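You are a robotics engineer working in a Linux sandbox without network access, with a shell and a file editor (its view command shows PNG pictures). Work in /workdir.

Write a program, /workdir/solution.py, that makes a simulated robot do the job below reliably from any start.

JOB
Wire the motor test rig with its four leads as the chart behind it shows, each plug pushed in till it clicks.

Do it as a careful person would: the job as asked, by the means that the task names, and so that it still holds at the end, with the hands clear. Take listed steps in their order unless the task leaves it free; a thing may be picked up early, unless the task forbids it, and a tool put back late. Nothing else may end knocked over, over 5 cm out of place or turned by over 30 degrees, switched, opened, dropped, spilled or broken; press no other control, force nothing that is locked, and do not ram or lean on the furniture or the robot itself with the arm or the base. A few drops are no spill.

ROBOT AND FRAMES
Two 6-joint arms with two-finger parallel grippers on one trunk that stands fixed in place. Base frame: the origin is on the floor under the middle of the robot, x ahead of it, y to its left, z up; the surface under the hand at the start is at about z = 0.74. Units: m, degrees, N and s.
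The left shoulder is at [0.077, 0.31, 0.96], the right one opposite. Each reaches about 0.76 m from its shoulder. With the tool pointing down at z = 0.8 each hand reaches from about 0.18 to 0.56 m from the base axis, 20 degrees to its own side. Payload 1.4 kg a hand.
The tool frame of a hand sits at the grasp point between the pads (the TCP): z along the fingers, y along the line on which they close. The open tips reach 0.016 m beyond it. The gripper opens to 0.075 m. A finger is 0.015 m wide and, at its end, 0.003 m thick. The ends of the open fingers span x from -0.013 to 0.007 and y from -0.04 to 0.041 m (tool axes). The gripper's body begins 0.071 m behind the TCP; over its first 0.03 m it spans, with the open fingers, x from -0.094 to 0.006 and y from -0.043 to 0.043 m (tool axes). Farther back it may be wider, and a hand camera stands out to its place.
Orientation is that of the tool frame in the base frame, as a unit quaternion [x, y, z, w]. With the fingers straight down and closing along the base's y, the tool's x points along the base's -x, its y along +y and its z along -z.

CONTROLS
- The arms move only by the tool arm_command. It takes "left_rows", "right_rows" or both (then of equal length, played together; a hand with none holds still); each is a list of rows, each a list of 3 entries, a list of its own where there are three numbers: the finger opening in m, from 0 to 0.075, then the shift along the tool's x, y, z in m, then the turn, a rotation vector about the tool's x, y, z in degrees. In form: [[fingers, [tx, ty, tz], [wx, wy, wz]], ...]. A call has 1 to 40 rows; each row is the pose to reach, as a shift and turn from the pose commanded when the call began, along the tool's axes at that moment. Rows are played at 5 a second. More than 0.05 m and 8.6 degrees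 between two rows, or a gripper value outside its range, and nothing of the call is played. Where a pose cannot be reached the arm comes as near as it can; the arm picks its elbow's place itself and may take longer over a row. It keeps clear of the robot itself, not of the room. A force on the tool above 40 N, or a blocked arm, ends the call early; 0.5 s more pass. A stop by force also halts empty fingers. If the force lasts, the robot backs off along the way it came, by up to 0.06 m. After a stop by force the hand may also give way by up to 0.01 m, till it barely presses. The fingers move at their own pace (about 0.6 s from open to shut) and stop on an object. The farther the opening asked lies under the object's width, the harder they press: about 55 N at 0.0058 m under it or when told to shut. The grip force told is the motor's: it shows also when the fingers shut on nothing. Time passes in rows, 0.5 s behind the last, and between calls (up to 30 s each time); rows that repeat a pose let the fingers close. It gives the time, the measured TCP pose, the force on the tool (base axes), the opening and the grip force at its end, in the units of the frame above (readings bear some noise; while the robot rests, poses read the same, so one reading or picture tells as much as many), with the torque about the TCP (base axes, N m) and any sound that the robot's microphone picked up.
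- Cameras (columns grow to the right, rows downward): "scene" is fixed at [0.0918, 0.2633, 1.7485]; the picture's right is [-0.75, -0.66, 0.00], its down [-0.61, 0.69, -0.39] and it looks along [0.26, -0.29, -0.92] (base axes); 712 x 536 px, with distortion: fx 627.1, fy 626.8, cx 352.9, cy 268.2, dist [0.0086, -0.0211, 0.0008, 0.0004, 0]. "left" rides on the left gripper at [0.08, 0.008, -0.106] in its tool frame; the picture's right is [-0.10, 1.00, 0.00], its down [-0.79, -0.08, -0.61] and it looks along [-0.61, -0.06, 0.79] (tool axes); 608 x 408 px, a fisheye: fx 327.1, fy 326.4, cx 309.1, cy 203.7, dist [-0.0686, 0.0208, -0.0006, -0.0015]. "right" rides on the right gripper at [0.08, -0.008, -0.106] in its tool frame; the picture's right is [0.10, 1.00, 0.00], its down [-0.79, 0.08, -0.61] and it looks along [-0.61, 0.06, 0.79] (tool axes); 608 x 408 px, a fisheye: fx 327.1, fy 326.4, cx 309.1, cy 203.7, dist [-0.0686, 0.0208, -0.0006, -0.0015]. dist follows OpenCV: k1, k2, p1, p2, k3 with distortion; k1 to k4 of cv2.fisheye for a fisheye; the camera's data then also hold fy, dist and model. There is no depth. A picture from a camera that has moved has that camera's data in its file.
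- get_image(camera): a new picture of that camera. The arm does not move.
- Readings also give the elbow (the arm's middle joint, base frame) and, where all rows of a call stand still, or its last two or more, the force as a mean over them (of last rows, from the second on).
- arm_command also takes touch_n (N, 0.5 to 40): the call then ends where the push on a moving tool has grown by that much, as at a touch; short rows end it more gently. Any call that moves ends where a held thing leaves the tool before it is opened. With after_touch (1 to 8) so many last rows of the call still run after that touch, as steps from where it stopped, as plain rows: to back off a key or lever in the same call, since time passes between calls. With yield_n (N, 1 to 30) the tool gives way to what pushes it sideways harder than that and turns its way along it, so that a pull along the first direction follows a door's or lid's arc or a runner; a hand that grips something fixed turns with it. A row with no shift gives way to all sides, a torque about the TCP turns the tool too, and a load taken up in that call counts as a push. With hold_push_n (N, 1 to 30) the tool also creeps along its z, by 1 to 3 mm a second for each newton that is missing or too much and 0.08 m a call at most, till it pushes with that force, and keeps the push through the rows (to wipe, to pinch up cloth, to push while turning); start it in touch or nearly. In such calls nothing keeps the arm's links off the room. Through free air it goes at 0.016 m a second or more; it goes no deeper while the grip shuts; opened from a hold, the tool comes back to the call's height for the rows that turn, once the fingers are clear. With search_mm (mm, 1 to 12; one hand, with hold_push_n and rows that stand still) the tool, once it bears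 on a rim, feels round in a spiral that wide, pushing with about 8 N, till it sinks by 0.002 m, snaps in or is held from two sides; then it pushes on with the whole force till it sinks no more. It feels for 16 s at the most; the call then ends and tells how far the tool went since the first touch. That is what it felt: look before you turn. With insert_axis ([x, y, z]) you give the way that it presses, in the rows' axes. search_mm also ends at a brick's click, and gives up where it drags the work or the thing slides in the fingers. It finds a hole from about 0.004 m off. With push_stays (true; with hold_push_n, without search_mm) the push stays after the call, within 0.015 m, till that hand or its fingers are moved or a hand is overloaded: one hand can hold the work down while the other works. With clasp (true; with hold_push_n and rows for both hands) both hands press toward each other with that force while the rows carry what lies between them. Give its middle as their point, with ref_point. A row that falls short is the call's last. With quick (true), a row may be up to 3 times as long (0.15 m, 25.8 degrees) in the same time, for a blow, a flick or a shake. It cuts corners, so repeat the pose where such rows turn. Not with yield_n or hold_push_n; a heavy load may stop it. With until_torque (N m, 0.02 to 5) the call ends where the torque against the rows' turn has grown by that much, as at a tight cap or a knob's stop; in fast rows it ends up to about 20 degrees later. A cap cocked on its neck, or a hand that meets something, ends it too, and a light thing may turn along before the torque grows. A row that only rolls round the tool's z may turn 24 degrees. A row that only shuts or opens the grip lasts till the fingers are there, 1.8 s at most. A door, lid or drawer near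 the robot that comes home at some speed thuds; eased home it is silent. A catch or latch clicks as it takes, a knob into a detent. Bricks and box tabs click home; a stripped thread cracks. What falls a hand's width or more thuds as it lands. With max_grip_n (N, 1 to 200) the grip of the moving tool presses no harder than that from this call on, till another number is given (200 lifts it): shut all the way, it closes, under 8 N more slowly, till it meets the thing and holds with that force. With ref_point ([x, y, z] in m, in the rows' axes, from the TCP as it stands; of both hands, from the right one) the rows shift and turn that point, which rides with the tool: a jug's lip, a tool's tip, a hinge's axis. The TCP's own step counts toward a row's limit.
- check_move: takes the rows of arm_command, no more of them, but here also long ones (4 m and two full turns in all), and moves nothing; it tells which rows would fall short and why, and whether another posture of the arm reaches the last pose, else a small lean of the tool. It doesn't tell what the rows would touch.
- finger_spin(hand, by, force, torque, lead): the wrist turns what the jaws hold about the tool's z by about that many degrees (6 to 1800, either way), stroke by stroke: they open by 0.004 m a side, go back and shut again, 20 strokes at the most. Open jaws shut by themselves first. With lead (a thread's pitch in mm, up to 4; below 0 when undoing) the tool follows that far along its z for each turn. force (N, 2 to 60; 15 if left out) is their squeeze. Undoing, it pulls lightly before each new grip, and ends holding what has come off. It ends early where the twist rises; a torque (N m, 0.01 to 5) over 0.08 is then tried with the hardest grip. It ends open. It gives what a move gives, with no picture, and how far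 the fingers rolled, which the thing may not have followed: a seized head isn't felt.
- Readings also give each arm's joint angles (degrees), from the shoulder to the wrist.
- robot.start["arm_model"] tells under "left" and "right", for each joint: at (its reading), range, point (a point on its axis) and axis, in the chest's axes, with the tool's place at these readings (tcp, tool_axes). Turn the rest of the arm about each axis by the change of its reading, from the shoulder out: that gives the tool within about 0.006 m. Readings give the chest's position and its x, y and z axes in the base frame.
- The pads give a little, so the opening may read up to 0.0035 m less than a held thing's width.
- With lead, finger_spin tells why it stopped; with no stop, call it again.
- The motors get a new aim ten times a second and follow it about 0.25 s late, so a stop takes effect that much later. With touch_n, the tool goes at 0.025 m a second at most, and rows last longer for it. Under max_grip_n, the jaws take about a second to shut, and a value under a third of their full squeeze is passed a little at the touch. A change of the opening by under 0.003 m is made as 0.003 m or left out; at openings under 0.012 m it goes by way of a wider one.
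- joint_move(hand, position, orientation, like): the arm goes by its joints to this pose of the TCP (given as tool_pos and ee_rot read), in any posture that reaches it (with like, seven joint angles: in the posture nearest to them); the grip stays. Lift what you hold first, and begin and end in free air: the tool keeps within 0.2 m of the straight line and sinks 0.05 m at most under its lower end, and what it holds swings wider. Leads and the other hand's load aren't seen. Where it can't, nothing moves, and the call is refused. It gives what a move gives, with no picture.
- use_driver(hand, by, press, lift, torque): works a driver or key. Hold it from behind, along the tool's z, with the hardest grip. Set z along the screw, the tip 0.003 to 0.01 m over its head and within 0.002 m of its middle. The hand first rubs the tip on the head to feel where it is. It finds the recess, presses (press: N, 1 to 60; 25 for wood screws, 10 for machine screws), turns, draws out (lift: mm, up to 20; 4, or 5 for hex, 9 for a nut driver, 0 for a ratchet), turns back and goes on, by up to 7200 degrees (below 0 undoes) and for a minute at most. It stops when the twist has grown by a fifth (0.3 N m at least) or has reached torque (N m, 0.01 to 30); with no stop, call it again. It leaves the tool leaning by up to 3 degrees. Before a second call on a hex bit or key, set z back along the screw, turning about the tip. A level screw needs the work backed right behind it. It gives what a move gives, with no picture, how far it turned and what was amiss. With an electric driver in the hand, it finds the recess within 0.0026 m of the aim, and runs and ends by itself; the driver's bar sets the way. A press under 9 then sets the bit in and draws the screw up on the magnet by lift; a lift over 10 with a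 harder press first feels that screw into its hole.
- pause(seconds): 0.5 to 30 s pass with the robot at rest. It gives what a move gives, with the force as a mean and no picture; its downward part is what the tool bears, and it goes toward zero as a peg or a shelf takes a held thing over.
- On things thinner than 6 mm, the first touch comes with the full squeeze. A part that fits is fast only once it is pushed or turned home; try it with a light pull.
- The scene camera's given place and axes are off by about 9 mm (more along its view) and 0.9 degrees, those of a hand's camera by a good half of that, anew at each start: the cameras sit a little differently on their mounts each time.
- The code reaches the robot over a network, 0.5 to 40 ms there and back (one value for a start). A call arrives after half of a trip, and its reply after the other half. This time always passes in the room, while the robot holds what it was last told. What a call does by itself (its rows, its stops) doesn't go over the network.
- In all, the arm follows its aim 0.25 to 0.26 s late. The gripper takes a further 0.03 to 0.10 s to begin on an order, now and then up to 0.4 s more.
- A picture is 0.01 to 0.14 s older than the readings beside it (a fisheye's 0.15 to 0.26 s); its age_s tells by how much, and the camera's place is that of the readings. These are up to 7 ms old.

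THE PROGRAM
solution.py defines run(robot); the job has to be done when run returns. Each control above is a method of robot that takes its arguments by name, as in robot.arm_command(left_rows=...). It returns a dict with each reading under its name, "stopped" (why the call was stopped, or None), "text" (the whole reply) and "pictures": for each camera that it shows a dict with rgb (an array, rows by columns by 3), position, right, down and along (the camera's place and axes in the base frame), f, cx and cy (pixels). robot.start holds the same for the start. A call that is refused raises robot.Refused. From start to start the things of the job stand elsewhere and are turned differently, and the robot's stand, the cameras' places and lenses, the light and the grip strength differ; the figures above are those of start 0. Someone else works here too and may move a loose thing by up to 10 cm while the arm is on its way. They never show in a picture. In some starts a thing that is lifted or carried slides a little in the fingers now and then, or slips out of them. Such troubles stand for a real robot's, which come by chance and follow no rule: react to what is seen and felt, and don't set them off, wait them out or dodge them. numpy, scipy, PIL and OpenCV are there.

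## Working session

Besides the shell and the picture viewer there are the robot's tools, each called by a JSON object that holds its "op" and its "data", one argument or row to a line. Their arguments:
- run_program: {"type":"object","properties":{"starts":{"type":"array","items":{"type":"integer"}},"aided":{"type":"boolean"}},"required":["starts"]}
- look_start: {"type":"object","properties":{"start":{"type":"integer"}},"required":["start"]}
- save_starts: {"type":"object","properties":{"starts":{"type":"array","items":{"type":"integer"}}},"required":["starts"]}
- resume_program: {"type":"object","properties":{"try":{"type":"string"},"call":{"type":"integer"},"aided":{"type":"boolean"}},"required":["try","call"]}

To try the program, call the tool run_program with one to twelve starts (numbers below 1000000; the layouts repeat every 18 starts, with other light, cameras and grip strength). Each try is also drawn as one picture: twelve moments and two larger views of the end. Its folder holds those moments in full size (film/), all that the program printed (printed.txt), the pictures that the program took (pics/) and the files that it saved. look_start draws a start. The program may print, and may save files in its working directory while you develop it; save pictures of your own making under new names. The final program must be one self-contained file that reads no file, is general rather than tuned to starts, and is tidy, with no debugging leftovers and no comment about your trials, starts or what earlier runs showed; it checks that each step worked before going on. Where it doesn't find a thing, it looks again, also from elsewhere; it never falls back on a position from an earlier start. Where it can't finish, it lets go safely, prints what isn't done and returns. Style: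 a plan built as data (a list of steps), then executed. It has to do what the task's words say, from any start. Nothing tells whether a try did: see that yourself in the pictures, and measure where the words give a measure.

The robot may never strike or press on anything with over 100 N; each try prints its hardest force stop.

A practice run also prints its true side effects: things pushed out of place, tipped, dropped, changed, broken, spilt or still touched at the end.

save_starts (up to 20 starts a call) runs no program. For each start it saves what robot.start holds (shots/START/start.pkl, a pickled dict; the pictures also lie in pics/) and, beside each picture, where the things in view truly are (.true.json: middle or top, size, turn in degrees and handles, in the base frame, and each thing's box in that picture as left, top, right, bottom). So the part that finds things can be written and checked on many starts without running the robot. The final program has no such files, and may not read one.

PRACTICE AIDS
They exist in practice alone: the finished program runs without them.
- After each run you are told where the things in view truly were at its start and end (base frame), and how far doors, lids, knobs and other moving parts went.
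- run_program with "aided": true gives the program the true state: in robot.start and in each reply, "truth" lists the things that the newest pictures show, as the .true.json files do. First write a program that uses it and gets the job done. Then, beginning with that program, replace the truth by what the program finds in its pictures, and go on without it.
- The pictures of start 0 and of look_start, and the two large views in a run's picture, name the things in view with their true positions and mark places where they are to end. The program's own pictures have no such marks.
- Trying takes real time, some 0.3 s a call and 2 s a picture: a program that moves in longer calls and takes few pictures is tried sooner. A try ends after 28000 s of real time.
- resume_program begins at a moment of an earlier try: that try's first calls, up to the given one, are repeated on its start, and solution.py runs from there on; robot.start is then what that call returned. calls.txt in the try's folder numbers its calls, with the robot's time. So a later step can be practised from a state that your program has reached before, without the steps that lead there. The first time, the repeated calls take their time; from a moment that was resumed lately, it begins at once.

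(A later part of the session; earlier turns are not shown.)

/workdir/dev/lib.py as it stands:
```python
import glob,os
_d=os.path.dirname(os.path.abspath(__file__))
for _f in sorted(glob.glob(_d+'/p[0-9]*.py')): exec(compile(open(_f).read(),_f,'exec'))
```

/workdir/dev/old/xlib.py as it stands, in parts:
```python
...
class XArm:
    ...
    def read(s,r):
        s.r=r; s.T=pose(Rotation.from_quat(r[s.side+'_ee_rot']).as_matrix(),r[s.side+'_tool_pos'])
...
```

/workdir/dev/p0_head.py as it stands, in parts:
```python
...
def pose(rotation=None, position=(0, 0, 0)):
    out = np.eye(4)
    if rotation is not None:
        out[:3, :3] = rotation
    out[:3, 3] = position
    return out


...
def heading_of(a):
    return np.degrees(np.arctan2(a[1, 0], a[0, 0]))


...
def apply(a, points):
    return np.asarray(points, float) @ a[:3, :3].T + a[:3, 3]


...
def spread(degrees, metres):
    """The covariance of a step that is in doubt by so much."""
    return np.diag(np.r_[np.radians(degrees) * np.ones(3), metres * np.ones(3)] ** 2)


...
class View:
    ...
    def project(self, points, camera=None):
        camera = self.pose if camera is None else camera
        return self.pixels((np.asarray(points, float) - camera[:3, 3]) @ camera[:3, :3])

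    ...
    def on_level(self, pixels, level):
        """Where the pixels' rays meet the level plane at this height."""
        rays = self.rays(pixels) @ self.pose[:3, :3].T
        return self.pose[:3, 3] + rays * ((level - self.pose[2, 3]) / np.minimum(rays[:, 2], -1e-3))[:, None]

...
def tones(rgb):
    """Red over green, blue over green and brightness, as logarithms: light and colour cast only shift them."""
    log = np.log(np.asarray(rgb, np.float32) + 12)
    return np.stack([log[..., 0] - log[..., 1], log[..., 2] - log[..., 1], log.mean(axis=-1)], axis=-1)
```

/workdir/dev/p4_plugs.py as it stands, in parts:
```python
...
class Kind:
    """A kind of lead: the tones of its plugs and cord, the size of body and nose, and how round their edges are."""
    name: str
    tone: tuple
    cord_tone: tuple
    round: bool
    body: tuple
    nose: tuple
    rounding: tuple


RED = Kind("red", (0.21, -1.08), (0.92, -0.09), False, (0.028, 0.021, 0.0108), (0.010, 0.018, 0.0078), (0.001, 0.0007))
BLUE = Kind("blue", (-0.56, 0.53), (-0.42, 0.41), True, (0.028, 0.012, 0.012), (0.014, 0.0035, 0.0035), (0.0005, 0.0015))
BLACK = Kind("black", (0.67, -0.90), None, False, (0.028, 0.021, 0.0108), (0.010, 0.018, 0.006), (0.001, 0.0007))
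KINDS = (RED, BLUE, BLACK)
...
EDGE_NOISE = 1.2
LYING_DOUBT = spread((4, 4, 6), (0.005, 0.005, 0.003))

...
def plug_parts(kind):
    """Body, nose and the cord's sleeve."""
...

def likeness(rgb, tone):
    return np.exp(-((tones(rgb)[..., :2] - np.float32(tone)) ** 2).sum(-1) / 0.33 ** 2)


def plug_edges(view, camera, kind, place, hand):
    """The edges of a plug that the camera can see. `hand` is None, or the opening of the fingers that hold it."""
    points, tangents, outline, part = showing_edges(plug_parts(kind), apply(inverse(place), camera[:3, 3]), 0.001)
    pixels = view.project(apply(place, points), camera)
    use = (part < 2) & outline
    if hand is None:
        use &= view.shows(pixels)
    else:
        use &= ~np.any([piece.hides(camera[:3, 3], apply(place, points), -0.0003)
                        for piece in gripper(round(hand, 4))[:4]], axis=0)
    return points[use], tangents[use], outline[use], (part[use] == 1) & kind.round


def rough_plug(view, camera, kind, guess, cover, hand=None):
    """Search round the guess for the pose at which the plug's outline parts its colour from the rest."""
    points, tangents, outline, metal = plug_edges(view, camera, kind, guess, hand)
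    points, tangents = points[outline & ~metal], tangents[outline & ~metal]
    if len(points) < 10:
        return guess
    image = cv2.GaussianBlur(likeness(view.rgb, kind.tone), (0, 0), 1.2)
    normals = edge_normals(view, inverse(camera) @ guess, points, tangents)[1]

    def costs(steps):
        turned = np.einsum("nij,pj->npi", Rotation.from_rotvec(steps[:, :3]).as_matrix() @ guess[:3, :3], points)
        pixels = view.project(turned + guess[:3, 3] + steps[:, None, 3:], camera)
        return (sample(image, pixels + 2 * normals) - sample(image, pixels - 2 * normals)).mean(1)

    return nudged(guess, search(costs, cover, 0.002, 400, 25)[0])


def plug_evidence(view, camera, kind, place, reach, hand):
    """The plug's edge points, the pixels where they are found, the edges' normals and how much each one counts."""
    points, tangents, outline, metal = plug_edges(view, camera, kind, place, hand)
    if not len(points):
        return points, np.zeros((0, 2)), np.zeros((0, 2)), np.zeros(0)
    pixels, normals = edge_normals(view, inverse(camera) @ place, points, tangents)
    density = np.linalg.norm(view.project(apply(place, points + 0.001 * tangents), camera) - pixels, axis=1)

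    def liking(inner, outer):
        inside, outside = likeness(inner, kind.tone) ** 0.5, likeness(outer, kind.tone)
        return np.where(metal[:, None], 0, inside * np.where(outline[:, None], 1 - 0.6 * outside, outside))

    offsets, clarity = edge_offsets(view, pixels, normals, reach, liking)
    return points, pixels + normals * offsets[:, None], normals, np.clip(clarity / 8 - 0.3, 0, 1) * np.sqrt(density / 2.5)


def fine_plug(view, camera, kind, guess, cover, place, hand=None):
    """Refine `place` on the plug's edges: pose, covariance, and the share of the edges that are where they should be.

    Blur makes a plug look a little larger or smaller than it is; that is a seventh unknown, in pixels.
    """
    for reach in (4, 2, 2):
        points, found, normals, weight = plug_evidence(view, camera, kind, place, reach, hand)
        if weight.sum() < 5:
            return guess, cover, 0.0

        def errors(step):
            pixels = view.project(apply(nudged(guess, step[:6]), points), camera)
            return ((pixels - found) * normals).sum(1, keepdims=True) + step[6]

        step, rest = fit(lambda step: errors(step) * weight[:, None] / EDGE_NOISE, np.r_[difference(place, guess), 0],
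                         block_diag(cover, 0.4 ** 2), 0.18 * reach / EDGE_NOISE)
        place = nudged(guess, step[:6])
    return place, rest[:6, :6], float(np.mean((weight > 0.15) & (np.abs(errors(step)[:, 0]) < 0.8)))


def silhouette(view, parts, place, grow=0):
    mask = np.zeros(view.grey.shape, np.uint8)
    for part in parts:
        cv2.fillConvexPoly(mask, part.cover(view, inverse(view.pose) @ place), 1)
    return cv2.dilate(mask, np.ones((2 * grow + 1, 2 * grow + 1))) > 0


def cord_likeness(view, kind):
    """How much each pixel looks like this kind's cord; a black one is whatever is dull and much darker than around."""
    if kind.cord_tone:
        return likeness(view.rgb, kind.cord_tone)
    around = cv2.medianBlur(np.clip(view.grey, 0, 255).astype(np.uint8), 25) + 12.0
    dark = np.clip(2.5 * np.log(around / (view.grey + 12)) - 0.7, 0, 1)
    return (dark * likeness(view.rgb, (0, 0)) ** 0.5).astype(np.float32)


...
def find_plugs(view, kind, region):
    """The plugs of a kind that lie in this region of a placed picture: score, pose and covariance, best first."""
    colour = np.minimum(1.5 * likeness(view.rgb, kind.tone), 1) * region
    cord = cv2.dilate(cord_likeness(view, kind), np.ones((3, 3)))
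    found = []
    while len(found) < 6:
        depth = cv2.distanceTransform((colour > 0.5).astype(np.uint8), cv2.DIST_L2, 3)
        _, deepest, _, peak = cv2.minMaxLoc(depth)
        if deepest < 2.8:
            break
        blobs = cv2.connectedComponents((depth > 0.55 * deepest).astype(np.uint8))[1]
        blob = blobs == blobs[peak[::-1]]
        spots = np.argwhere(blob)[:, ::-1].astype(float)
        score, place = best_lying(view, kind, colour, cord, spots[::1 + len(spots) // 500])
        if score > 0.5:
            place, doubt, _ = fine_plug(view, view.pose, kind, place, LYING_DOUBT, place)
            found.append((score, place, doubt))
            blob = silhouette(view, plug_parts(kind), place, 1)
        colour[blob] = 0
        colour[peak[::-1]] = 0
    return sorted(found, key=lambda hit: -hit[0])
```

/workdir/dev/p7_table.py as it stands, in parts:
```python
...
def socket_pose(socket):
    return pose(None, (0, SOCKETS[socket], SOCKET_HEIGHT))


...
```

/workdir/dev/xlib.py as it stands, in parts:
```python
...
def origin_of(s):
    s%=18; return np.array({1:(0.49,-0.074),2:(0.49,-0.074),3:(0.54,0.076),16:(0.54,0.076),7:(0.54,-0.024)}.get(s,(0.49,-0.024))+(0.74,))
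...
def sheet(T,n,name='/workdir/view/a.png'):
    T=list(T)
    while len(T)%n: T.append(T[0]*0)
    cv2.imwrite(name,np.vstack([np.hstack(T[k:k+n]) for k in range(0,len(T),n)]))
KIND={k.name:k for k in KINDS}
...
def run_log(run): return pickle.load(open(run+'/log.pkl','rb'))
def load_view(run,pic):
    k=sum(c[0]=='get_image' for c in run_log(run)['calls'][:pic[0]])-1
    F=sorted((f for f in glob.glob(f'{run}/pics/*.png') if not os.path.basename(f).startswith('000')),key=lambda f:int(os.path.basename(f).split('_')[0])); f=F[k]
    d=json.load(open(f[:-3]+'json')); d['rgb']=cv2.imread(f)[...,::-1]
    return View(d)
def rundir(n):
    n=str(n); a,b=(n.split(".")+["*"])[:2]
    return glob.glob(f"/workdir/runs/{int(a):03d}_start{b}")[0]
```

```bash
cd /workdir/dev; cat p8_grasps.py p9_job.py; cat show.py calls.py brief.sh t1.py
```

```text
# ---------------------------------------------------------------- choosing how to take a plug

@dataclass(frozen=True)
class Hold:
    """A way to take a lying plug: the hand's lean, its place along the plug, and whether it faces the cord."""
    pitch: float
    along: float
    price: float
    backward: bool = False

    @property
    def on_body(self):
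        return self.along > -0.03

    def width(self, kind):
        return kind.body[1] if self.on_body else 0.008

    def tool(self, kind, place, aside=0.0):
        """The tool at a plug in this place: upright, and with its fingertips no lower than the plug's underside."""
        lean, dip = np.radians(self.pitch), np.clip(np.degrees(-place[2, 0]), -5, 10)
        middle = apply(place, (self.along, 0, 0))
        middle[2] = max(middle[2] - kind.body[2] / 2, -0.0008)
        height = 0.0014 + FINGER[0][0] * np.cos(lean) + FINGER_BACK * np.sin(lean)
        return (pose(turn("yz", (dip, heading_of(place))), middle)
                @ hand_pose((0, aside, height), self.pitch, 180 * self.backward))


PLUGGING_HOLDS = [Hold(38, -0.0238, 0.0), Hold(44, -0.0245, 0.05), Hold(32, -0.0228, 0.08)]
CARRYING_HOLDS = [Hold(25, -0.020, 0.0), Hold(0, -0.015, 0.02), Hold(0, -0.013, 0.06, True),
                  Hold(25, -0.044, 0.15), Hold(0, -0.043, 0.15), Hold(0, -0.038, 0.2, True)]
# How much wider than the plug the fingers open, and how far off its middle they come down.
STRADDLES = [(0.020, 0), (0.013, 0), (0.008, 0), (0.014, 0.0035), (0.014, -0.0035)]
CAMERA_HOUSING = ((0.062, 0.108), (-0.026, 0.026), (-0.135, -0.092))
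DETOUR = 0.35


@dataclass
class Grasp:
    plug: Plug
    arm: Arm
    hold: Hold
    aside: float
    opening: float
    cost: float
    target: np.ndarray = None  # where the plug is to be laid down; None if it goes straight into its socket

    def tool(self, place):
        return self.hold.tool(self.plug.kind, place, self.aside)


@lru_cache(None)
def hand_points(opening):
    """Points along the edges of the fingers, their rail and the camera, in tool axes."""
    ends = np.concatenate([part.ends for part in gripper(opening) + [block(*CAMERA_HOUSING)]])
    return np.concatenate([np.linspace(a, b, 7) for a, b in ends])


def risk(clearance):
    return np.exp(-clearance / 0.002)


class Surroundings:
    """How much room there is round one plug: to the other plugs, to the cords and to all that stands higher."""

    def __init__(self, table, plug):
        self.kind = plug.kind
        others = [other.footprint() for other in table.plugs if other is not plug and other.pose is not None]
        self.plugs = clearances(np.any(others + [np.zeros(GRID.shape[:2], bool)], axis=0))
        self.cords = clearances(np.any(list(table.cords.values()), axis=0))
        self.boxes = np.array(FIXTURES + [((-0.055, 0), (SOCKETS[socket] - kind.body[1] / 2, SOCKETS[socket] + kind.body[1] / 2),
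                                           (0, SOCKET_HEIGHT + 0.006)) for socket, kind in table.seated.items()])

    def headroom(self, points):
        return np.maximum(self.boxes[..., 0] - points[:, None], points[:, None] - self.boxes[..., 1]).max(-1).min()

    def grasp_risk(self, place, hold, extra, aside):
        """The risk of fingers that come down like this hitting something, or of a cord getting between them."""
        tool = hold.tool(self.kind, place, aside)
        points = apply(tool, hand_points(round(hold.width(self.kind) + extra, 4)))
        low = points[points[:, 2] < 0.012]
        local = apply(inverse(place), low)
        inside = 0.006 if hold.on_body else 0.009
        swept = [apply(place, local * (1, part, 1))[np.abs(local[:, 1] * part) > inside] for part in (1, 0.75, 0.5)]
        cords = self.cords[cells(np.concatenate(swept))].min(initial=1.0)
        return (risk(extra / 2 - abs(aside)) + risk(self.plugs[cells(low)].min()) + 0.6 * risk(cords)
                + 2 * risk(self.headroom(points) - 0.001))

    def best_straddle(self, place, hold):
        cost, extra, aside = min((self.grasp_risk(place, hold, *straddle), *straddle) for straddle in STRADDLES)
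        return cost + hold.price, hold.width(self.kind) + extra, aside

    def spots(self):
        """Poses for laying the plug down, with how crowded each is."""
        patch = np.array([(x, y, 0) for x in np.arange(-0.036, 0.013, 0.004) for y in np.arange(-0.02, 0.021, 0.004)])
        for x, y, heading in product(np.arange(-0.24, -0.05, 0.015), np.arange(-0.26, 0.245, 0.015), range(-90, 91, 30)):
            place = lying(self.kind, x, y, heading)
            index = cells(apply(place, patch))
            yield place, risk(self.plugs[index].min()) + (risk(self.cords[index]).mean() ** 0.5)


def plugging_grasps(arms, around, plug, place, socket):
    """The ways to take a plug that lies at `place` such that the same arm can put it into the socket."""
    for hold in PLUGGING_HOLDS:
        cost, opening, aside = around.best_straddle(place, hold)
        for arm in arms:
            strains = [arm.strain(hold.tool(plug.kind, where)) for where in (place, socket_pose(socket))]
            if max(strains) < 1:
                yield Grasp(plug, arm, hold, aside, opening, cost + sum(strains) + 0.3 * distance(place, socket_pose(socket)))


def carrying_grasps(arms, around, plug, socket):
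    """The ways to take a plug and lay it where it can be taken for its socket."""
    takes = []
    for hold in CARRYING_HOLDS:
        cost, opening, aside = around.best_straddle(plug.pose, hold)
        takes += [Grasp(plug, arm, hold, aside, opening, cost + strain) for arm in arms
                  if (strain := arm.strain(hold.tool(plug.kind, plug.pose))) < 1]
    takes.sort(key=lambda take: take.cost)
    able = [arm for arm in arms if arm.strain(PLUGGING_HOLDS[1].tool(plug.kind, socket_pose(socket))) < 1]
    spots = [(crowd + 0.8 * distance(place, plug.pose) + 0.6 * distance(place, socket_pose(socket))
              + 0.001 * abs(heading_of(place)), place) for place, crowd in around.spots()]
    spots.sort(key=lambda spot: spot[0])
    for take in takes[:4]:
        for cost, place in spots[:600:3]:
            onward = min((arm.strain(PLUGGING_HOLDS[0].tool(plug.kind, place)) for arm in able), default=np.inf)
            if onward < 0.15 and take.arm.strain(take.tool(place)) < 0.3 and (
                    around.best_straddle(place, PLUGGING_HOLDS[0])[0] < 0.7):
                yield replace(take, cost=take.cost + DETOUR + cost, target=place)
                break


def choose_grasp(arms, table, plugs, socket, failed):
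    """The best way to bring one of these plugs to the socket, or at least nearer to it."""
    def price(grasp):
        return grasp.cost + 0.3 * failed.count((grasp.plug, grasp.hold))

    rooms = {plug: Surroundings(table, plug) for plug in plugs}
    grasps = [grasp for plug in plugs for grasp in plugging_grasps(arms, rooms[plug], plug, plug.pose, socket)]
    if min(map(price, grasps), default=np.inf) > DETOUR + 0.15:
        grasps += [grasp for plug in plugs for grasp in carrying_grasps(arms, rooms[plug], plug, socket)]
    return min(grasps, key=price, default=None)


# ---------------------------------------------------------------- handling a plug

EMPTY_LEVEL, CARRY_LEVEL = 0.115, 0.095
PROBE_FORCE, SEATING_FORCES = 12, (24, 27, 30)
# Where round the socket's seen middle the nose is tried, as y and z.
SEEK = 0.0008 * np.array([(0, 0), (0, 0), (0, -1), (0, 1), (1, 0), (-1, 0), (0, 0), (0, -2), (0, 2), (1, -1), (-1, 1),
                          (1, 1), (-1, -1)])


class Handling:
    """One plug's way from the table into a socket, or to a better place on the table."""

    def __init__(self, grasp):
        self.grasp, self.arm, self.plug, self.kind = grasp, grasp.arm, grasp.plug, grasp.plug.kind
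        self.taken = self.held = None

    @property
    def place(self):
        return self.arm.tool @ self.held

    def tool_for(self, place):
        return place @ inverse(self.held)

    def see_lying(self):
        view = self.arm.look()
        found, before = self.arm.find_plug(view, self.kind), self.plug.pose
        self.plug.pose = self.arm.plug_for(self.arm.errors)
        view.pose = self.arm.camera_for(self.arm.errors); note("lying", view=view, kind=self.kind, place=self.plug.pose, moved=(self.plug.pose, before), tool=(self.arm.tool, self.grasp.tool(self.plug.pose)))
        if not found:
            raise Setback("the plug isn't where it was seen")

    def see_held(self):
        """Find the plug between the fingers. A picture says little about its distance, which is taken as it was."""
        self.check_grip()
        view, mount = self.arm.look(), self.arm.mount
        ray = unit(self.taken[:3, 3] - mount[:3, 3])
        across, cover = np.eye(3) - np.outer(ray, ray), spread((1, 4, 1), (0.003, 0.0007, 0.003))
        cover[3:, 3:] = across @ cover[3:, 3:] @ across + 0.0003 ** 2 * np.outer(ray, ray)
        rough = rough_plug(view, mount, self.kind, self.taken, cover, self.arm.opening)
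        self.held, _, share = fine_plug(view, mount, self.kind, self.taken, cover, rough, self.arm.opening)
        note("held", view=view, kind=self.kind, place=self.place, share=share, moved=(self.place, self.arm.tool @ self.taken), hand=self.arm.opening, held=self.held, mount=mount)
        if share < 0.3:
            raise Setback("the plug doesn't sit well in the fingers")

    def check_grip(self):
        if not -0.0036 < self.arm.opening - self.grasp.hold.width(self.kind) < 0.0015:
            raise Setback("the fingers don't hold the plug as they should")

    def take(self):
        arm, grasp = self.arm, self.grasp
        arm.grip = grasp.opening
        arm.travel(shifted(grasp.tool(self.plug.pose), z=0.07), EMPTY_LEVEL)
        arm.watch(self.plug.pose, self.plug.doubt + spread(2, 0.0015))
        for height, within in ((0.016, 0.002), (0.002, 0.003)):
            self.see_lying()
            goal = shifted(grasp.tool(self.plug.pose), z=height)
            arm.follow([goal], pace=height / 2 + 0.006)
            arm.settle(goal, within)
        self.see_lying()
        arm.settle(grasp.tool(self.plug.pose), 0.0015)
        self.see_lying()
        middle = apply(inverse(arm.tool) @ self.plug.pose, (grasp.hold.along, 0, 0)) * (1, 0, 1)
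        along = unit(self.plug.pose[:3, 0] @ arm.tool[:3, :3] * (1, 0, 1))
        across = np.array([0, -1 if grasp.hold.backward else 1, 0])
        self.taken = self.held = pose(np.c_[along, across, np.cross(along, across)], middle - grasp.hold.along * along)
        arm.fingers(0.0)
        note("grip", opening=arm.opening)
        self.check_grip()
        arm.follow([shifted(arm.tool, z=0.03)], pace=0.012)
        self.check_grip()

    def lay_down(self, place):
        self.arm.travel(shifted(self.tool_for(place), z=0.02), CARRY_LEVEL - 0.03, 0.02)
        self.check_grip()
        self.arm.look()
        self.arm.follow([self.tool_for(place)], pace=0.008)
        self.arm.settle(self.tool_for(place), 0.002)
        self.plug.pose = self.place
        self.let_go()

    def let_go(self):
        self.arm.fingers(self.grasp.hold.width(self.kind) + 0.013)
        self.held = None
        self.arm.follow([shifted(self.arm.tool, x=-0.006, z=0.045)], pace=0.015, rest=1)

    def plug_in(self, socket):
        """Feel for the socket with light dabs of the nose, then push the plug in till it clicks."""
        arm, nose = self.arm, self.kind.nose[0]
        mouth = shifted(socket_pose(socket), x=-nose)
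        arm.travel(self.tool_for(shifted(mouth, x=-0.022)), CARRY_LEVEL, 0.02)
        self.see_held()
        arm.dab(self.tool_for(shifted(mouth, x=-0.007)), free=True)
        self.see_held()
        aim = -0.5 * self.miss(mouth)
        note("dry", at=(self.place, mouth))
        for offset in SEEK:
            for _ in range(3):
                arm.dab(self.tool_for(shifted(mouth, 0.002, *(aim + offset))))
                self.check_grip()
                view = arm.look()
                miss = self.miss(mouth) - offset
                note("dab", at=(self.place, mouth), offset=offset, miss=miss, view=view, kind=self.kind, place=self.place, hand=arm.opening)
                aim -= 0.6 * np.clip(miss, -0.002, 0.002)
                if np.abs(miss).max() < 0.0009:
                    break
            touched = self.place[0, 3]
            if self.press(PROBE_FORCE) or (self.place[0, 3] > touched + 0.0015 or self.place[0, 3] > 0.003 - nose) and any(
                    self.press(force) for force in SEATING_FORCES):
                return
            self.touches_face()
            arm.follow([shifted(arm.tool, x=-0.014)], pace=0.005)
            self.see_held()
        raise Setback(f"the plug didn't go into {socket}")

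    def miss(self, mouth):
        return (apply(self.place, (self.kind.nose[0], 0, 0)) - mouth[:3, 3])[1:]

    def press(self, force):
        """Push straight at the rig; tells whether the plug clicked."""
        tip = apply(self.place, (self.kind.nose[0], 0, 0))
        self.arm.heard = ""
        self.arm.push(self.tool_for(pose(None, tip + (0.002 - self.kind.nose[0], 0, 0))), self.held[:3, 3], force)
        self.check_grip()
        view = self.arm.look()
        note("press", force=force, heard=self.arm.heard, place=self.place, view=view, kind=self.kind, hand=self.arm.opening)
        return "snap" in self.arm.heard or "click" in self.arm.heard

    def touches_face(self):
        """The nose rests on the rig's front: that tells how far the plug is from the camera."""
        ray = unit(self.held[:3, 3] - self.arm.mount[:3, 3])
        gap = np.clip(-self.kind.nose[0] - self.place[0, 3], -0.002, 0.004)
        self.taken = pose(self.taken[:3, :3], self.taken[:3, 3] + ray * gap)


# ---------------------------------------------------------------- the job

LEADS = {"motor lead": BLACK, "supply lead": RED, "signal lead": BLUE, "power lead": RED}
CHART = [("motor lead", "DRIVER MOTOR"), ("motor lead", "STAND IN"), ("supply lead", "METER IN"), ("supply lead", "SUPPLY OUT"),
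         ("signal lead", "THROTTLE OUT"), ("signal lead", "DRIVER SIGNAL"), ("power lead", "METER OUT"), ("power lead", "DRIVER POWER")]
LOOKOUTS = [(-0.15, 0.0), (-0.22, 0.05), (-0.12, -0.05), (-0.2, -0.1), (-0.2, 0.1)]
ATTEMPTS = 7


class Job:
    def __init__(self, robot):
        self.left, self.right = self.arms = [Arm(robot, side) for side in ("left", "right")]
        self.table = Table(LEADS)
        self.parked = set()

    def park(self, arm):
        if arm not in self.parked:
            arm.travel(inverse(arm.rig(arm.errors)) @ hand_pose((0.28, 0.45 * arm.outward, 0.99), 0), 0.2, 0.04)
            self.parked.add(arm)

    def call_up(self, arm):
        self.park(self.left if arm is self.right else self.right)
        self.parked.discard(arm)

    @staticmethod
    def lookout(arm, x, y):
        """The nearest pose to this place from which an arm can look down on the table and the rig."""
        places = (hand_pose((x, y + step * arm.outward, 0.23), 0) for step in np.arange(0, 0.5, 0.02))
        return next((place for place in places if arm.strain(place) < 0.5), None)

    def look_down(self, arm, x, y):
        self.call_up(arm)
        place = self.lookout(arm, x, y)
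        if place is None:
            return None
        arm.grip = 0.004
        arm.travel(place, EMPTY_LEVEL, 0.04)
        view = arm.look(fingers=True)
        arm.knows_rig |= len(view.marks) >= 8
        if not arm.knows_rig:
            arm.forget_rig()
            return None
        self.table.take_in(view)
        note("survey", view=view, table=self.table)
        return view

    def survey(self):
        """Find the rig with both hands' cameras, and all the plugs before it."""
        for x, aside in LOOKOUTS:
            views = [self.look_down(arm, x, aside + 0.13 * arm.outward) for arm in (self.right, self.left)]
            if all(views) and all(plug.fresh for plug in self.table.plugs):
                names = [lead for lead, kind in LEADS.items() if kind is RED]
                for name, pair in zip(names, self.table.pair_up(RED)):
                    for plug in pair:
                        plug.lead = name
                return
        raise Setback("not all the plugs were found")

    def find(self, plugs):
        """Those of the plugs that can be seen now, looked for where they were last and then all over the table."""
        middle = np.mean([plug.pose[1, 3] for plug in plugs])
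        for x, y in [(x, middle + aside) for x, aside in LOOKOUTS[:2]] + list(product((-0.14, -0.22), (0.17, 0.0, -0.17))):
            if any(plug.fresh for plug in plugs):
                break
            y = np.clip(y, -0.2, 0.2)
            self.look_down(min(self.arms, key=lambda arm: 0.1 * (arm in self.parked) - y * arm.outward), x, y)
        return [plug for plug in plugs if plug.fresh]

    def connect(self, lead, socket):
        failed = []
        for _ in range(ATTEMPTS):
            plugs = self.find([plug for plug in self.table.plugs if plug.lead == lead])
            grasp = choose_grasp(self.arms, self.table, plugs, socket, failed)
            note("grasp", grasp=grasp, socket=socket)
            if grasp is None:
                raise Setback(f"no plug of the {lead} could be found or reached")
            handling = Handling(grasp)
            self.call_up(grasp.arm)
            self.table.disturbed()
            try:
                handling.take()
                if grasp.target is not None:
                    handling.lay_down(grasp.target)
                    continue
                handling.plug_in(socket)
                handling.let_go()
                self.table.plugs.remove(grasp.plug)
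                self.table.seated[socket] = grasp.plug.kind
                return
            except Setback as setback:
                note("setback", why=setback)
                failed.append((grasp.plug, grasp.hold))
                self.give_up(handling)
        raise Setback(f"the {lead} isn't in {socket}")

    def give_up(self, handling):
        """Put back on the table whatever the hand still holds, and lift the hand clear."""
        arm = handling.arm
        if handling.held is not None and arm.opening > 0.004 and arm.tool[2, 3] > 0.03:
            arm.follow([shifted(arm.tool, x=min(0, -0.05 - arm.tool[0, 3]))], pace=0.01)
            handling.lay_down(handling.plug.pose)
        else:
            handling.let_go()

    def withdraw(self):
        for arm in self.arms:
            self.park(arm)


def run(robot):
    job = Job(robot)
    plan = [(job.survey,)] + [(job.connect, lead, socket) for lead, socket in CHART] + [(job.withdraw,)]
    for action, *details in plan:
        try:
            action(*details)
        except Setback as setback:
            print("Not done:", setback)
# python show.py RUN "[call numbers]" [crop]   : pictures with what was found drawn in
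from xlib import *
run=rundir(sys.argv[1]); D=pickle.load(open(run+'/log.pkl','rb')); want=eval(sys.argv[2]); mode=sys.argv[3] if len(sys.argv)>3 else 'full'
T=[]
for n in want:
    e=min([e for e in D['log'] if 'camera' in e],key=lambda e:abs(e['n']-n)); n=e['n']; v=load_view(run,e['pic']); v.pose=e['camera']
    z={'full':1,'big':2,'crop':3,'top':1}[mode]
    im=cv2.resize((255*(v.rgb/230).clip(0,1)**0.8).astype(np.uint8),None,fx=z,fy=z,interpolation=cv2.INTER_CUBIC)
    P=[(KIND[k],p) for k,l,p,f in e.get('plugs',[]) if f]+([(KIND[e['kind']],e['place'])] if 'place' in e else [])
    for kind,p in P:
        pts=plug_edges(v,v.pose,kind,p,None)[0]
        for u in np.rint((v.project(apply(p,pts))+0.5)*z-0.5).astype(int)[::(2 if z<3 else 1)]:
            if 0<=u[0]<im.shape[1] and 0<=u[1]<im.shape[0]: im[u[1],u[0]]=(255,0,255)
    if mode=='crop':
        c=(v.project(apply(P[0][1],[-0.012,0,0]))+0.5)*z; im=cv2.getRectSubPix(im,(330,330),tuple(c))
    if mode=='top':
        xs=np.arange(0.02,-0.31,-0.0008); ys=np.arange(0.3,-0.3,-0.0008); G=np.stack(np.broadcast_arrays(xs[:,None],ys[None],0.004),-1)
        im=sample(im,v.project(G))
        for k,c in e.get('cords',{}).items():
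            m=np.unpackbits(c)[:GRID.shape[0]*GRID.shape[1]].reshape(GRID.shape[:2])[cells(G)]>0
            m&=~(cv2.erode(m.astype(np.uint8),np.ones((3,3)))>0); im[m]={'red':(255,150,150),'blue':(0,255,255),'black':(255,255,255)}[k]
        im=im[::-1,::-1]
    im=np.ascontiguousarray(im[::-1,::-1,::-1]); cv2.putText(im,f"{n} {e['tag']}",(5,18),0,0.6,(255,255,255),2); T.append(im)
sheet(T,{'full':min(3,len(T)),'big':1,'crop':min(5,len(T)),'top':min(2,len(T))}[mode])
from xlib import *
run=rundir(sys.argv[1]); D=run_log(run); a,b=int(sys.argv[2]),int(sys.argv[3]); o=origin_of(int(run.split('start')[-1]))
for n in range(a,b+1):
    name,kw,r=D['calls'][n-1]
    if name!='arm_command': continue
    s=list(kw)[0][:-5]; rows=kw[s+'_rows']; R=Rotation.from_quat(r[s+'_ee_rot']).as_matrix()
    print(n,s[0],len(rows),'g%.3f'%rows[0][0],'op%.4f'%r[s+'_opening'],((np.array(r[s+'_tool_pos'])-o)*1000).round(),np.round(np.delete(r[s+'_joint angles'],2)),np.round(r[s+'_ft_force']),(r['stopped'] or '')[:40],r.get('heard',''))
#!/bin/bash
grep -E "grasp|setback|!|Error|seat|relay" /workdir/runs/$1/notes.txt | grep -v "  snap" | sed -e 's/Hold(pitch=/H(/; s/along=//; s/, price=[0-9.]*, backward=/ /; s/False//; s/socket=//; s/ lead//; s/stopped in row/row/; s/; the commanded pose is now the measured one//' | cut -c1-${2:-130}
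from xlib import *
V=pickle.load(open('startviews.pkl','rb'))
class R: pass
for s in eval(sys.argv[1]):
    r=R(); r.start=pickle.load(open(f'../shots/{s}/start.pkl','rb'))
    job=Job(r)
    for a in job.arms: a.errors[9:12]=origin_of(s)-BENCH
    print(s,[ (a.side,[None if (p:=job.lookout(a,x,y)) is None else round(p[1,3],2) for x in(-0.12,-0.17,-0.24) for y in (-0.2,0.2)]) for a in job.arms], r.start['left_tool_pos'], r.start['right_tool_pos'])
    for side in('left','right'):
        v=View(r.start['pictures'][side]); v.pose,v.free,ok=V[s,side]
        job.table.take_in(v)
    P=[p for p in job.table.plugs if p.pose is not None]
    for lead,socket in CHART:
        t0=time.time(); v=choose_grasp(job.arms,job.table,[p for p in P if p.lead==lead],socket,[])
        print('  ',socket,round(time.time()-t0,1),v and f" {v.plug.lead} {v.arm.side} at({v.plug.pose[0,3]*1000:.0f},{v.plug.pose[1,3]*1000:.0f},{heading_of(v.plug.pose):.0f}) {v.hold.pitch} op{v.opening:.3f} as{v.aside} cost{v.cost:.2f}"+('' if v.target is None else f" to({v.target[0,3]*1000:.0f},{v.target[1,3]*1000:.0f},{heading_of(v.target):.0f})"))
```

View /workdir/start0/pics/000_scene.png

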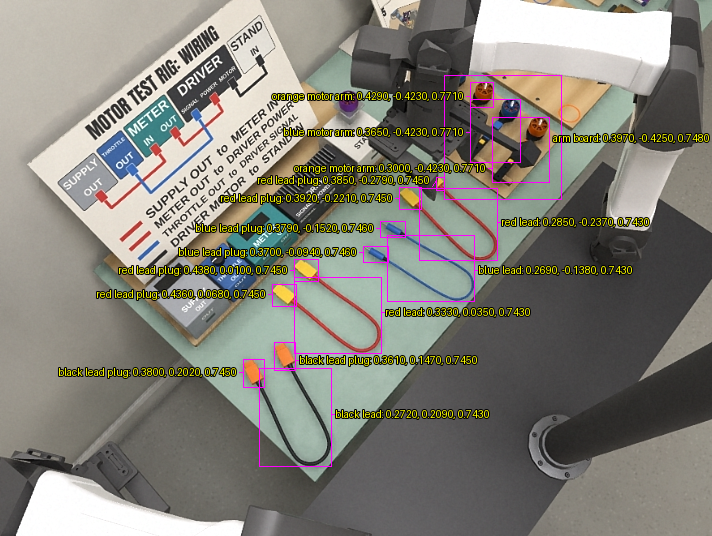

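```bash
cd /workdir/dev; mkdir -p old/v017; cp p[0-9]*.py old/v017/; python - <<'E'
import re
s=open('p4_plugs.py').read()
s=s.replace('''    """A kind of lead: the tones of its plugs and cord, the size of body and nose, and how round their edges are."""
    name: str
    tone: tuple
    cord_tone: tuple
''','''    """A kind of lead: the hues of its plugs and cord, the size of body and nose, and how round their edges are."""
    name: str
    hue: tuple
    cord_hue: tuple
''')
s=s.replace('''RED = Kind("red", (0.21, -1.08), (0.92, -0.09), False,''','''# A hue is an angle on the colour circle, how far it may be off, and how strong the colour usually is.
RED = Kind("red", (70, 19, 0.45), (3, 13, 0.45), False,''')
s=s.replace('''Kind("blue", (-0.56, 0.53), (-0.42, 0.41), True,''','''Kind("blue", (-121, 22, 0.33), (-121, 22, 0.3), True,''')
s=s.replace('''Kind("black", (0.67, -0.90), None,''','''Kind("black", (30, 16, 0.42), None,''')
s=s.replace('''LYING_DOUBT = spread((4, 4, 6), (0.005, 0.005, 0.003))''','''LYING_DOUBT = spread((7, 7, 6), (0.005, 0.005, 0.0035))''')
s=s.replace('''def likeness(rgb, tone):
    return np.exp(-((tones(rgb)[..., :2] - np.float32(tone)) ** 2).sum(-1) / 0.33 ** 2)
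''','''def tint(rgb, hue):
    """How strongly pixels have this hue: 0 not at all, 1 as strongly as is usual."""
    angle, width, usual = hue
    a, b = rgb[..., 0] - rgb[..., 1], rgb[..., 1] - rgb[..., 2]
    off = (np.degrees(np.arctan2(b, a)) - angle + 180) % 360 - 180
    return np.exp(-(off / width) ** 4) * np.hypot(a, b) / (rgb.max(axis=-1) + 12) / usual


def likeness(rgb, hue):
    return np.clip(2 * tint(rgb, hue) - 0.7, 0, 1)
''')
s=s.replace("image = cv2.GaussianBlur(likeness(view.rgb, kind.tone), (0, 0), 1.2)","image = cv2.GaussianBlur(np.minimum(tint(view.rgb, kind.hue), 1), (0, 0), 1.2)")
s=s.replace("points, tangents = points[outline & ~metal], tangents[outline & ~metal]","points, tangents = points[~metal], tangents[~metal]")
s=s.replace('''    points, tangents, outline, metal = plug_edges(view, camera, kind, guess, hand)''','''    points, tangents, metal = plug_edges(view, camera, kind, guess, hand)''')
s=s.replace("return points[use], tangents[use], outline[use], (part[use] == 1) & kind.round","return points[use], tangents[use], (part[use] == 1) & kind.round")
s=s.replace("points, tangents, outline, metal = plug_edges(view, camera, kind, place, hand)","points, tangents, metal = plug_edges(view, camera, kind, place, hand)")
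s=s.replace('''        inside, outside = likeness(inner, kind.tone) ** 0.5, likeness(outer, kind.tone)
        return np.where(metal[:, None], 0, inside * np.where(outline[:, None], 1 - 0.6 * outside, outside))
''','''        inside, outside = tint(inner, kind.hue), tint(outer, kind.hue)
        return ~metal[:, None] * np.clip(2.5 * inside - 0.4, 0, 1) * np.clip(0.35 + 2 * (inside - outside), 0.1, 1)
''')
s=s.replace("for reach in (4, 2, 2):\n        points, found","for reach in (5, 3, 2, 2):\n        points, found")
s=s.replace("0.18 * reach / EDGE_NOISE","0.3 * reach / EDGE_NOISE")
s=s.replace('''    if kind.cord_tone:
        return likeness(view.rgb, kind.cord_tone)
''','''    if kind.cord_hue:
        return likeness(view.rgb, kind.cord_hue)
''')
s=s.replace('''    return (dark * likeness(view.rgb, (0, 0)) ** 0.5).astype(np.float32)''','''    return (dark * np.exp(-(tones(view.rgb)[..., :2] ** 2).sum(-1) / 0.47 ** 2)).astype(np.float32)''')
s=s.replace("colour = np.minimum(1.5 * likeness(view.rgb, kind.tone), 1) * region","colour = likeness(view.rgb, kind.hue) * region")
open('p4_plugs.py','w').write(s)
E
cat > t4.py <<'E'
# offline check of plug fits on logged pictures
from xlib import *
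import collections
runs=[r for a in sys.argv[1].split(',') for r in glob.glob(f'/workdir/runs/{int(a):03d}_start*')]
S=collections.defaultdict(list)
for run in sorted(runs):
    D=run_log(run); o=origin_of(int(run.split('start')[-1]))
    for e in D['log']:
        if e['tag']=='survey':
            v=load_view(run,e['pic']); v.pose=e['camera']; T=[t for t in D['calls'][e['pic'][0]-1][2].get('truth',[]) if 'plug' in t['name'] and t['centre'][2]<0.77]
            floor = v.on_level(np.mgrid[:v.width, :v.height].T, 0.005).reshape(v.height, v.width, 3)
            region = (v.free & (floor[..., 0] < -0.008) & (floor[..., 0] > -0.33) & (np.abs(floor[..., 1]) < 0.31)& (np.abs(floor[..., 1] - v.pose[1, 3]) < 0.25))
            for a,b in e['seated'].items(): region&=~silhouette(v,plug_parts(KIND[b]),socket_pose(a),3)
            for k in KINDS:
                F=find_plugs(v,k,region); C=[apply(p,[(k.nose[0]-0.036)/2,0,0])+o for _,p,_ in F]
                for t in T:
                    if not t['name'].startswith(k.name): continue
                    c=np.array(t['centre'])-o
                    if abs(c[1]-v.pose[1,3])>0.22: continue
                    d=[np.linalg.norm(x-t['centre']) for x in C]
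                    if not d or min(d)>0.012: print(run[-10:],e['n'],'missed',k.name,(c*1000).round(),t['yaw']+90,t.get('tilt'),v.project(c).round())
                    else:
                        i=int(np.argmin(d)); dy=(heading_of(F[i][1])-t['yaw']-90+180)%360-180; S[k.name].append((F[i][0],min(d)*1000,abs(dy)))
                        if abs(dy)>10: print(run[-10:],e['n'],'turned',k.name,(c*1000).round(),round(dy),t.get('tilt'))
                for f,x in zip(F,C):
                    if min([np.linalg.norm(x-t['centre']) for t in T if t['name'].startswith(k.name)],default=1)>0.012: print(run[-10:],e['n'],'false',k.name,((x-o)*1000).round(),round(f[0],2))
for k,v in S.items(): print(k,len(v),np.percentile(v,[0,10,50,90,100],axis=0).T.round(2).tolist())
E
time python t4.py 16,17
```

```text
016_start0 48 missed red [-54.  90.   5.] 10.0 90 [228. 187.]
016_start0 97 missed blue [-111. -128.    6.] 8.0 90 [179. 139.]
016_start0 97 false blue [-124. -131.    6.] 0.6
016_start0 296 false blue [-124.  -21.    6.] 0.68
017_start0 50 missed blue [-111. -128.    6.] 8.0 90 [351.  97.]
017_start0 64 missed red [-54.  90.   5.] 6.0 90 [307. 199.]
017_start0 87 missed red [-54.  90.   5.] 6.0 90 [308. 199.]
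017_start0 94 missed blue [-111. -128.    6.] 8.0 90 [351.  94.]
017_start0 143 missed red [-51.  34.   5.] 6.0 90 [306. 200.]
017_start0 465 false blue [-102.  -25.    6.] 0.54
017_start0 467 missed red [-27.   1.   6.] -42.0 90 [306. 220.]
017_start2 79 false blue [-132.  -74.   10.] 0.57
017_start2 151 false black [-56.  92.   4.] 0.8
017_start2 151 false black [-23.  96.   7.] 0.6
017_start2 183 missed blue [-92. -34.   6.] -28.0 90 [312. 168.]
017_start2 183 false black [-35. -19.   6.] 0.64
017_start2 191 missed black [ -93. -351.   21.] -67.0 65 [157. 106.]
017_start2 199 turned black [-120. -241.   15.] 32 73
017_start2 199 false black [ -24. -144.    7.] 0.74
017_start2 490 missed red [-60. -85.  22.] 4.0 93 [337. 176.]
017_start2 490 false red [-63. -73.   5.] 0.52
017_start2 492 missed red [-60. -85.  22.] 4.0 93 [280. 173.]
017_start2 492 false red [-44. -85.   6.] 1.05
017_start2 500 missed red [-60. -85.  22.] 4.0 93 [322. 149.]
017_start2 500 false red [-49. -83.   6.] 0.95
017_start2 511 missed red [-59. -90.  21.] 2.0 93 [318. 148.]
017_start2 511 false red [-49. -88.   7.] 0.94
017_start2 523 missed red [-61. -99.  20.] -2.0 92 [318. 146.]
017_start2 523 false red [-52. -98.   7.] 0.98
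017_start3 9 missed blue [-67. -24.   6.] -7.0 90 [352. 200.]
017_start3 12 missed black [-73. 195.   5.] 15.0 90 [340. 196.]
017_start3 12 missed black [-58. 139.   5.] 15.0 90 [296. 209.]
017_start3 99 turned red [ -69. -154.    5.] 178 90
017_start4 205 turned blue [-88. -38.   6.] -176 90
017_start4 390 turned red [-101. -169.    5.] 175 90
017_start4 420 turned red [-101. -169.    5.] -180 90
017_start4 446 missed red [-101. -100.   17.] 0.0 95 [332. 110.]
017_start4 446 false red [-95. -98.   6.] 1.06
017_start4 472 missed red [-72. -70.  17.] -2.0 94 [325. 136.]
017_start4 472 false red [-64. -68.   6.] 1.02
017_start4 497 missed red [-72. -78.  15.] -8.0 93 [316. 135.]
017_start4 497 false red [-65. -76.   5.] 1.11
red 361 [[0.59, 0.94, 1.09, 1.15, 1.17], [0.17, 1.41, 2.53, 4.13, 11.45], [0.0, 0.16, 0.98, 2.54, 179.82]]
blue 191 [[0.6, 1.09, 1.22, 1.25, 1.25], [0.06, 0.33, 0.66, 1.23, 11.07], [0.01, 0.29, 1.2, 2.58, 175.63]]
black 114 [[0.79, 1.05, 1.13, 1.2, 1.22], [0.19, 0.66, 4.15, 6.35, 11.41], [0.01, 0.22, 0.75, 2.71, 32.1]]
real	2m58.311s
user	3m14.030s
sys	0m0.532s
```

```bash
cd /workdir/dev; cat > crop.py <<'E'
# crops round given rig points in logged pictures: run:call:x:y ...
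from xlib import *
T=[]
for a in sys.argv[1:]:
    r,n,x,y=a.split(':'); run=rundir(r); D=run_log(run)
    e=min([e for e in D['log'] if 'camera' in e],key=lambda e:abs(e['n']-int(n))); v=load_view(run,e['pic']); v.pose=e['camera']
    c=v.project(np.array([int(x),int(y),6])/1000); im=cv2.getRectSubPix((255*(v.rgb/230).clip(0,1)**0.8).astype(np.uint8),(130,130),tuple(c))
    im=np.ascontiguousarray(cv2.resize(im,None,fx=3,fy=3,interpolation=cv2.INTER_CUBIC)[::-1,::-1,::-1]); cv2.putText(im,a,(5,18),0,0.6,(255,255,255),2); T.append(im)
sheet(T,min(4,len(T)))
E
python crop.py 17.3:99:-69:-154 17.4:205:-88:-38 17.4:390:-101:-169 17.4:446:-101:-100 17.2:492:-60:-85 17.0:465:-102:-25 17.2:151:-56:92 17.0:50:-111:-128
```

```text
(no output)
```

View /workdir/view/a.png

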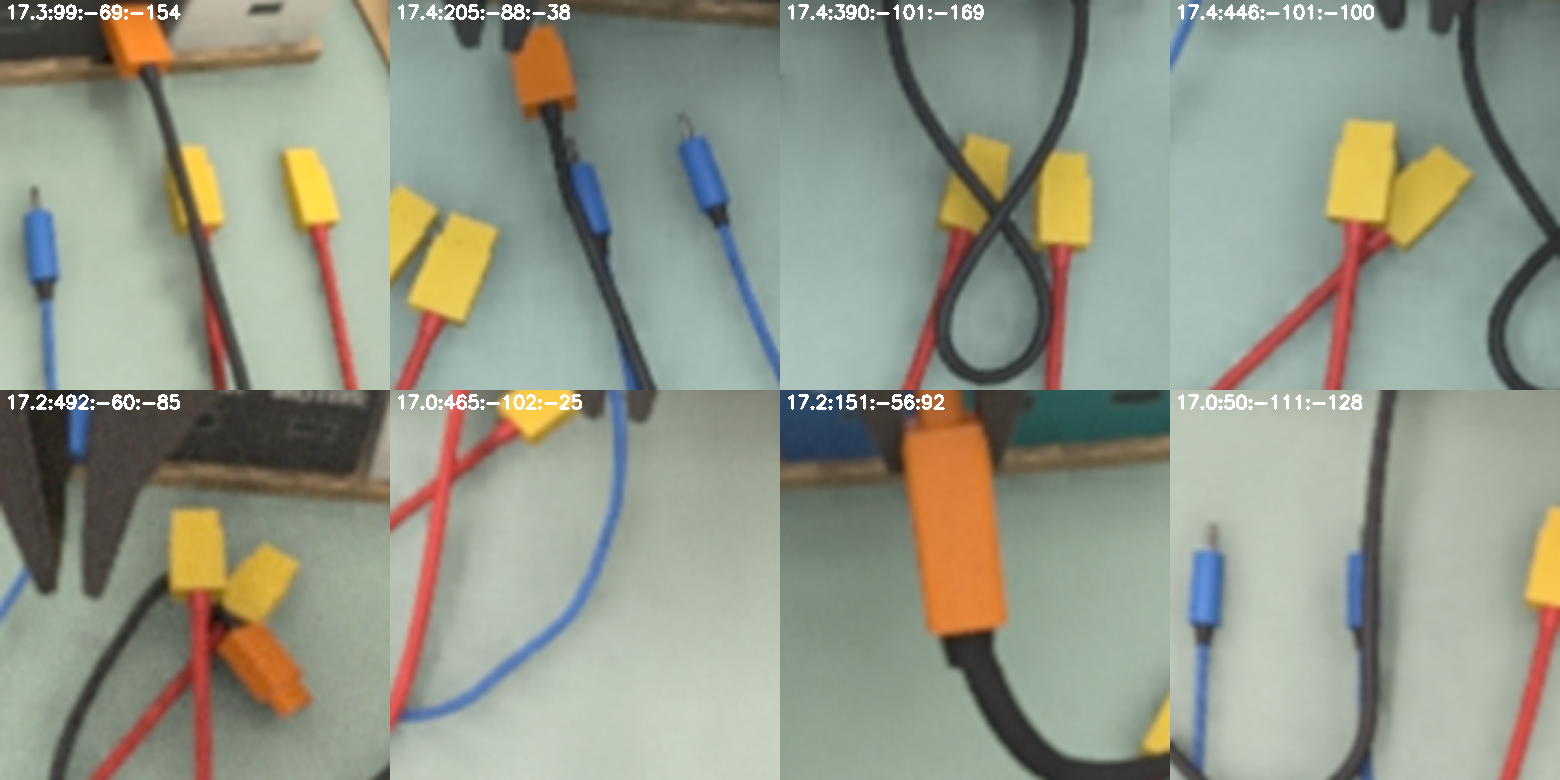

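```bash
cd /workdir/runs; for r in 016_start0 017_start0 017_start2 017_start3 017_start4; do echo $r; grep -E "press|grasp" $r/notes.txt | sed -e 's/Hold(pitch=/H(/; s/along=//; s/, price=[0-9.]*, backward=/ /; s/False//; s/socket=//; s/ lead//' | awk '/grasp/{g=$3" "$NF; next} {if(g){printf "\n  %s:",g; g=""}; printf " %s/%s%s",$1,substr($3,7),($4~/snap/?"S":"")}'; echo; done
```

```text
016_start0

  motor MOTOR: 41/12 43/24S
  supply IN: 203/12 205/24 207/27S
  supply OUT: 238/12 246/12 248/24S
  signal OUT: 280/12 282/24 284/27 286/30S
  power OUT: 330/12 332/24S
  power POWER: 365/12 367/24S
017_start0

  motor MOTOR: 34/12 36/24S
  motor IN: 196/12 206/12 216/12 226/12 236/12 246/12 248/24S
  supply IN: 274/12 276/24 278/27S
  supply OUT: 306/12 314/12 316/24 318/27S
  signal OUT: 349/12 357/12 359/24S
  signal SIGNAL: 388/12 390/24S
  power OUT: 423/12 433/12 435/24S
017_start2

  motor MOTOR: 32/12 34/24 36/27S
  supply IN: 263/12 265/24 267/27S
  supply OUT: 321/12 327/12 337/12 347/12 349/24 351/27 353/30 363/12 369/12 375/12 377/24 379/27 381/30 391/12 393/24 395/27S
  signal OUT: 428/12 430/24S
  signal SIGNAL: 463/12 465/24S
017_start3

  motor MOTOR: 36/12 38/24S
  supply OUT: 123/12 125/24 127/27S
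  signal OUT: 157/12 159/24S
  power OUT: 274/12 276/24 278/27 280/30 290/12 292/24 294/27 296/30 306/12 316/12 318/24 320/27 322/30 332/12 334/24 336/27 338/30 348/12 350/24 352/27 354/30
017_start4

  motor MOTOR: 30/12 32/24S
  motor IN: 229/12 237/12 247/12 257/12 267/12 269/24 271/27S
  supply IN: 318/12 328/12 330/24S
  supply OUT: 356/12 358/24S
  signal OUT: 383/12 385/24S
  signal SIGNAL: 413/12 415/24S
  power OUT: 553/12 555/24S
```

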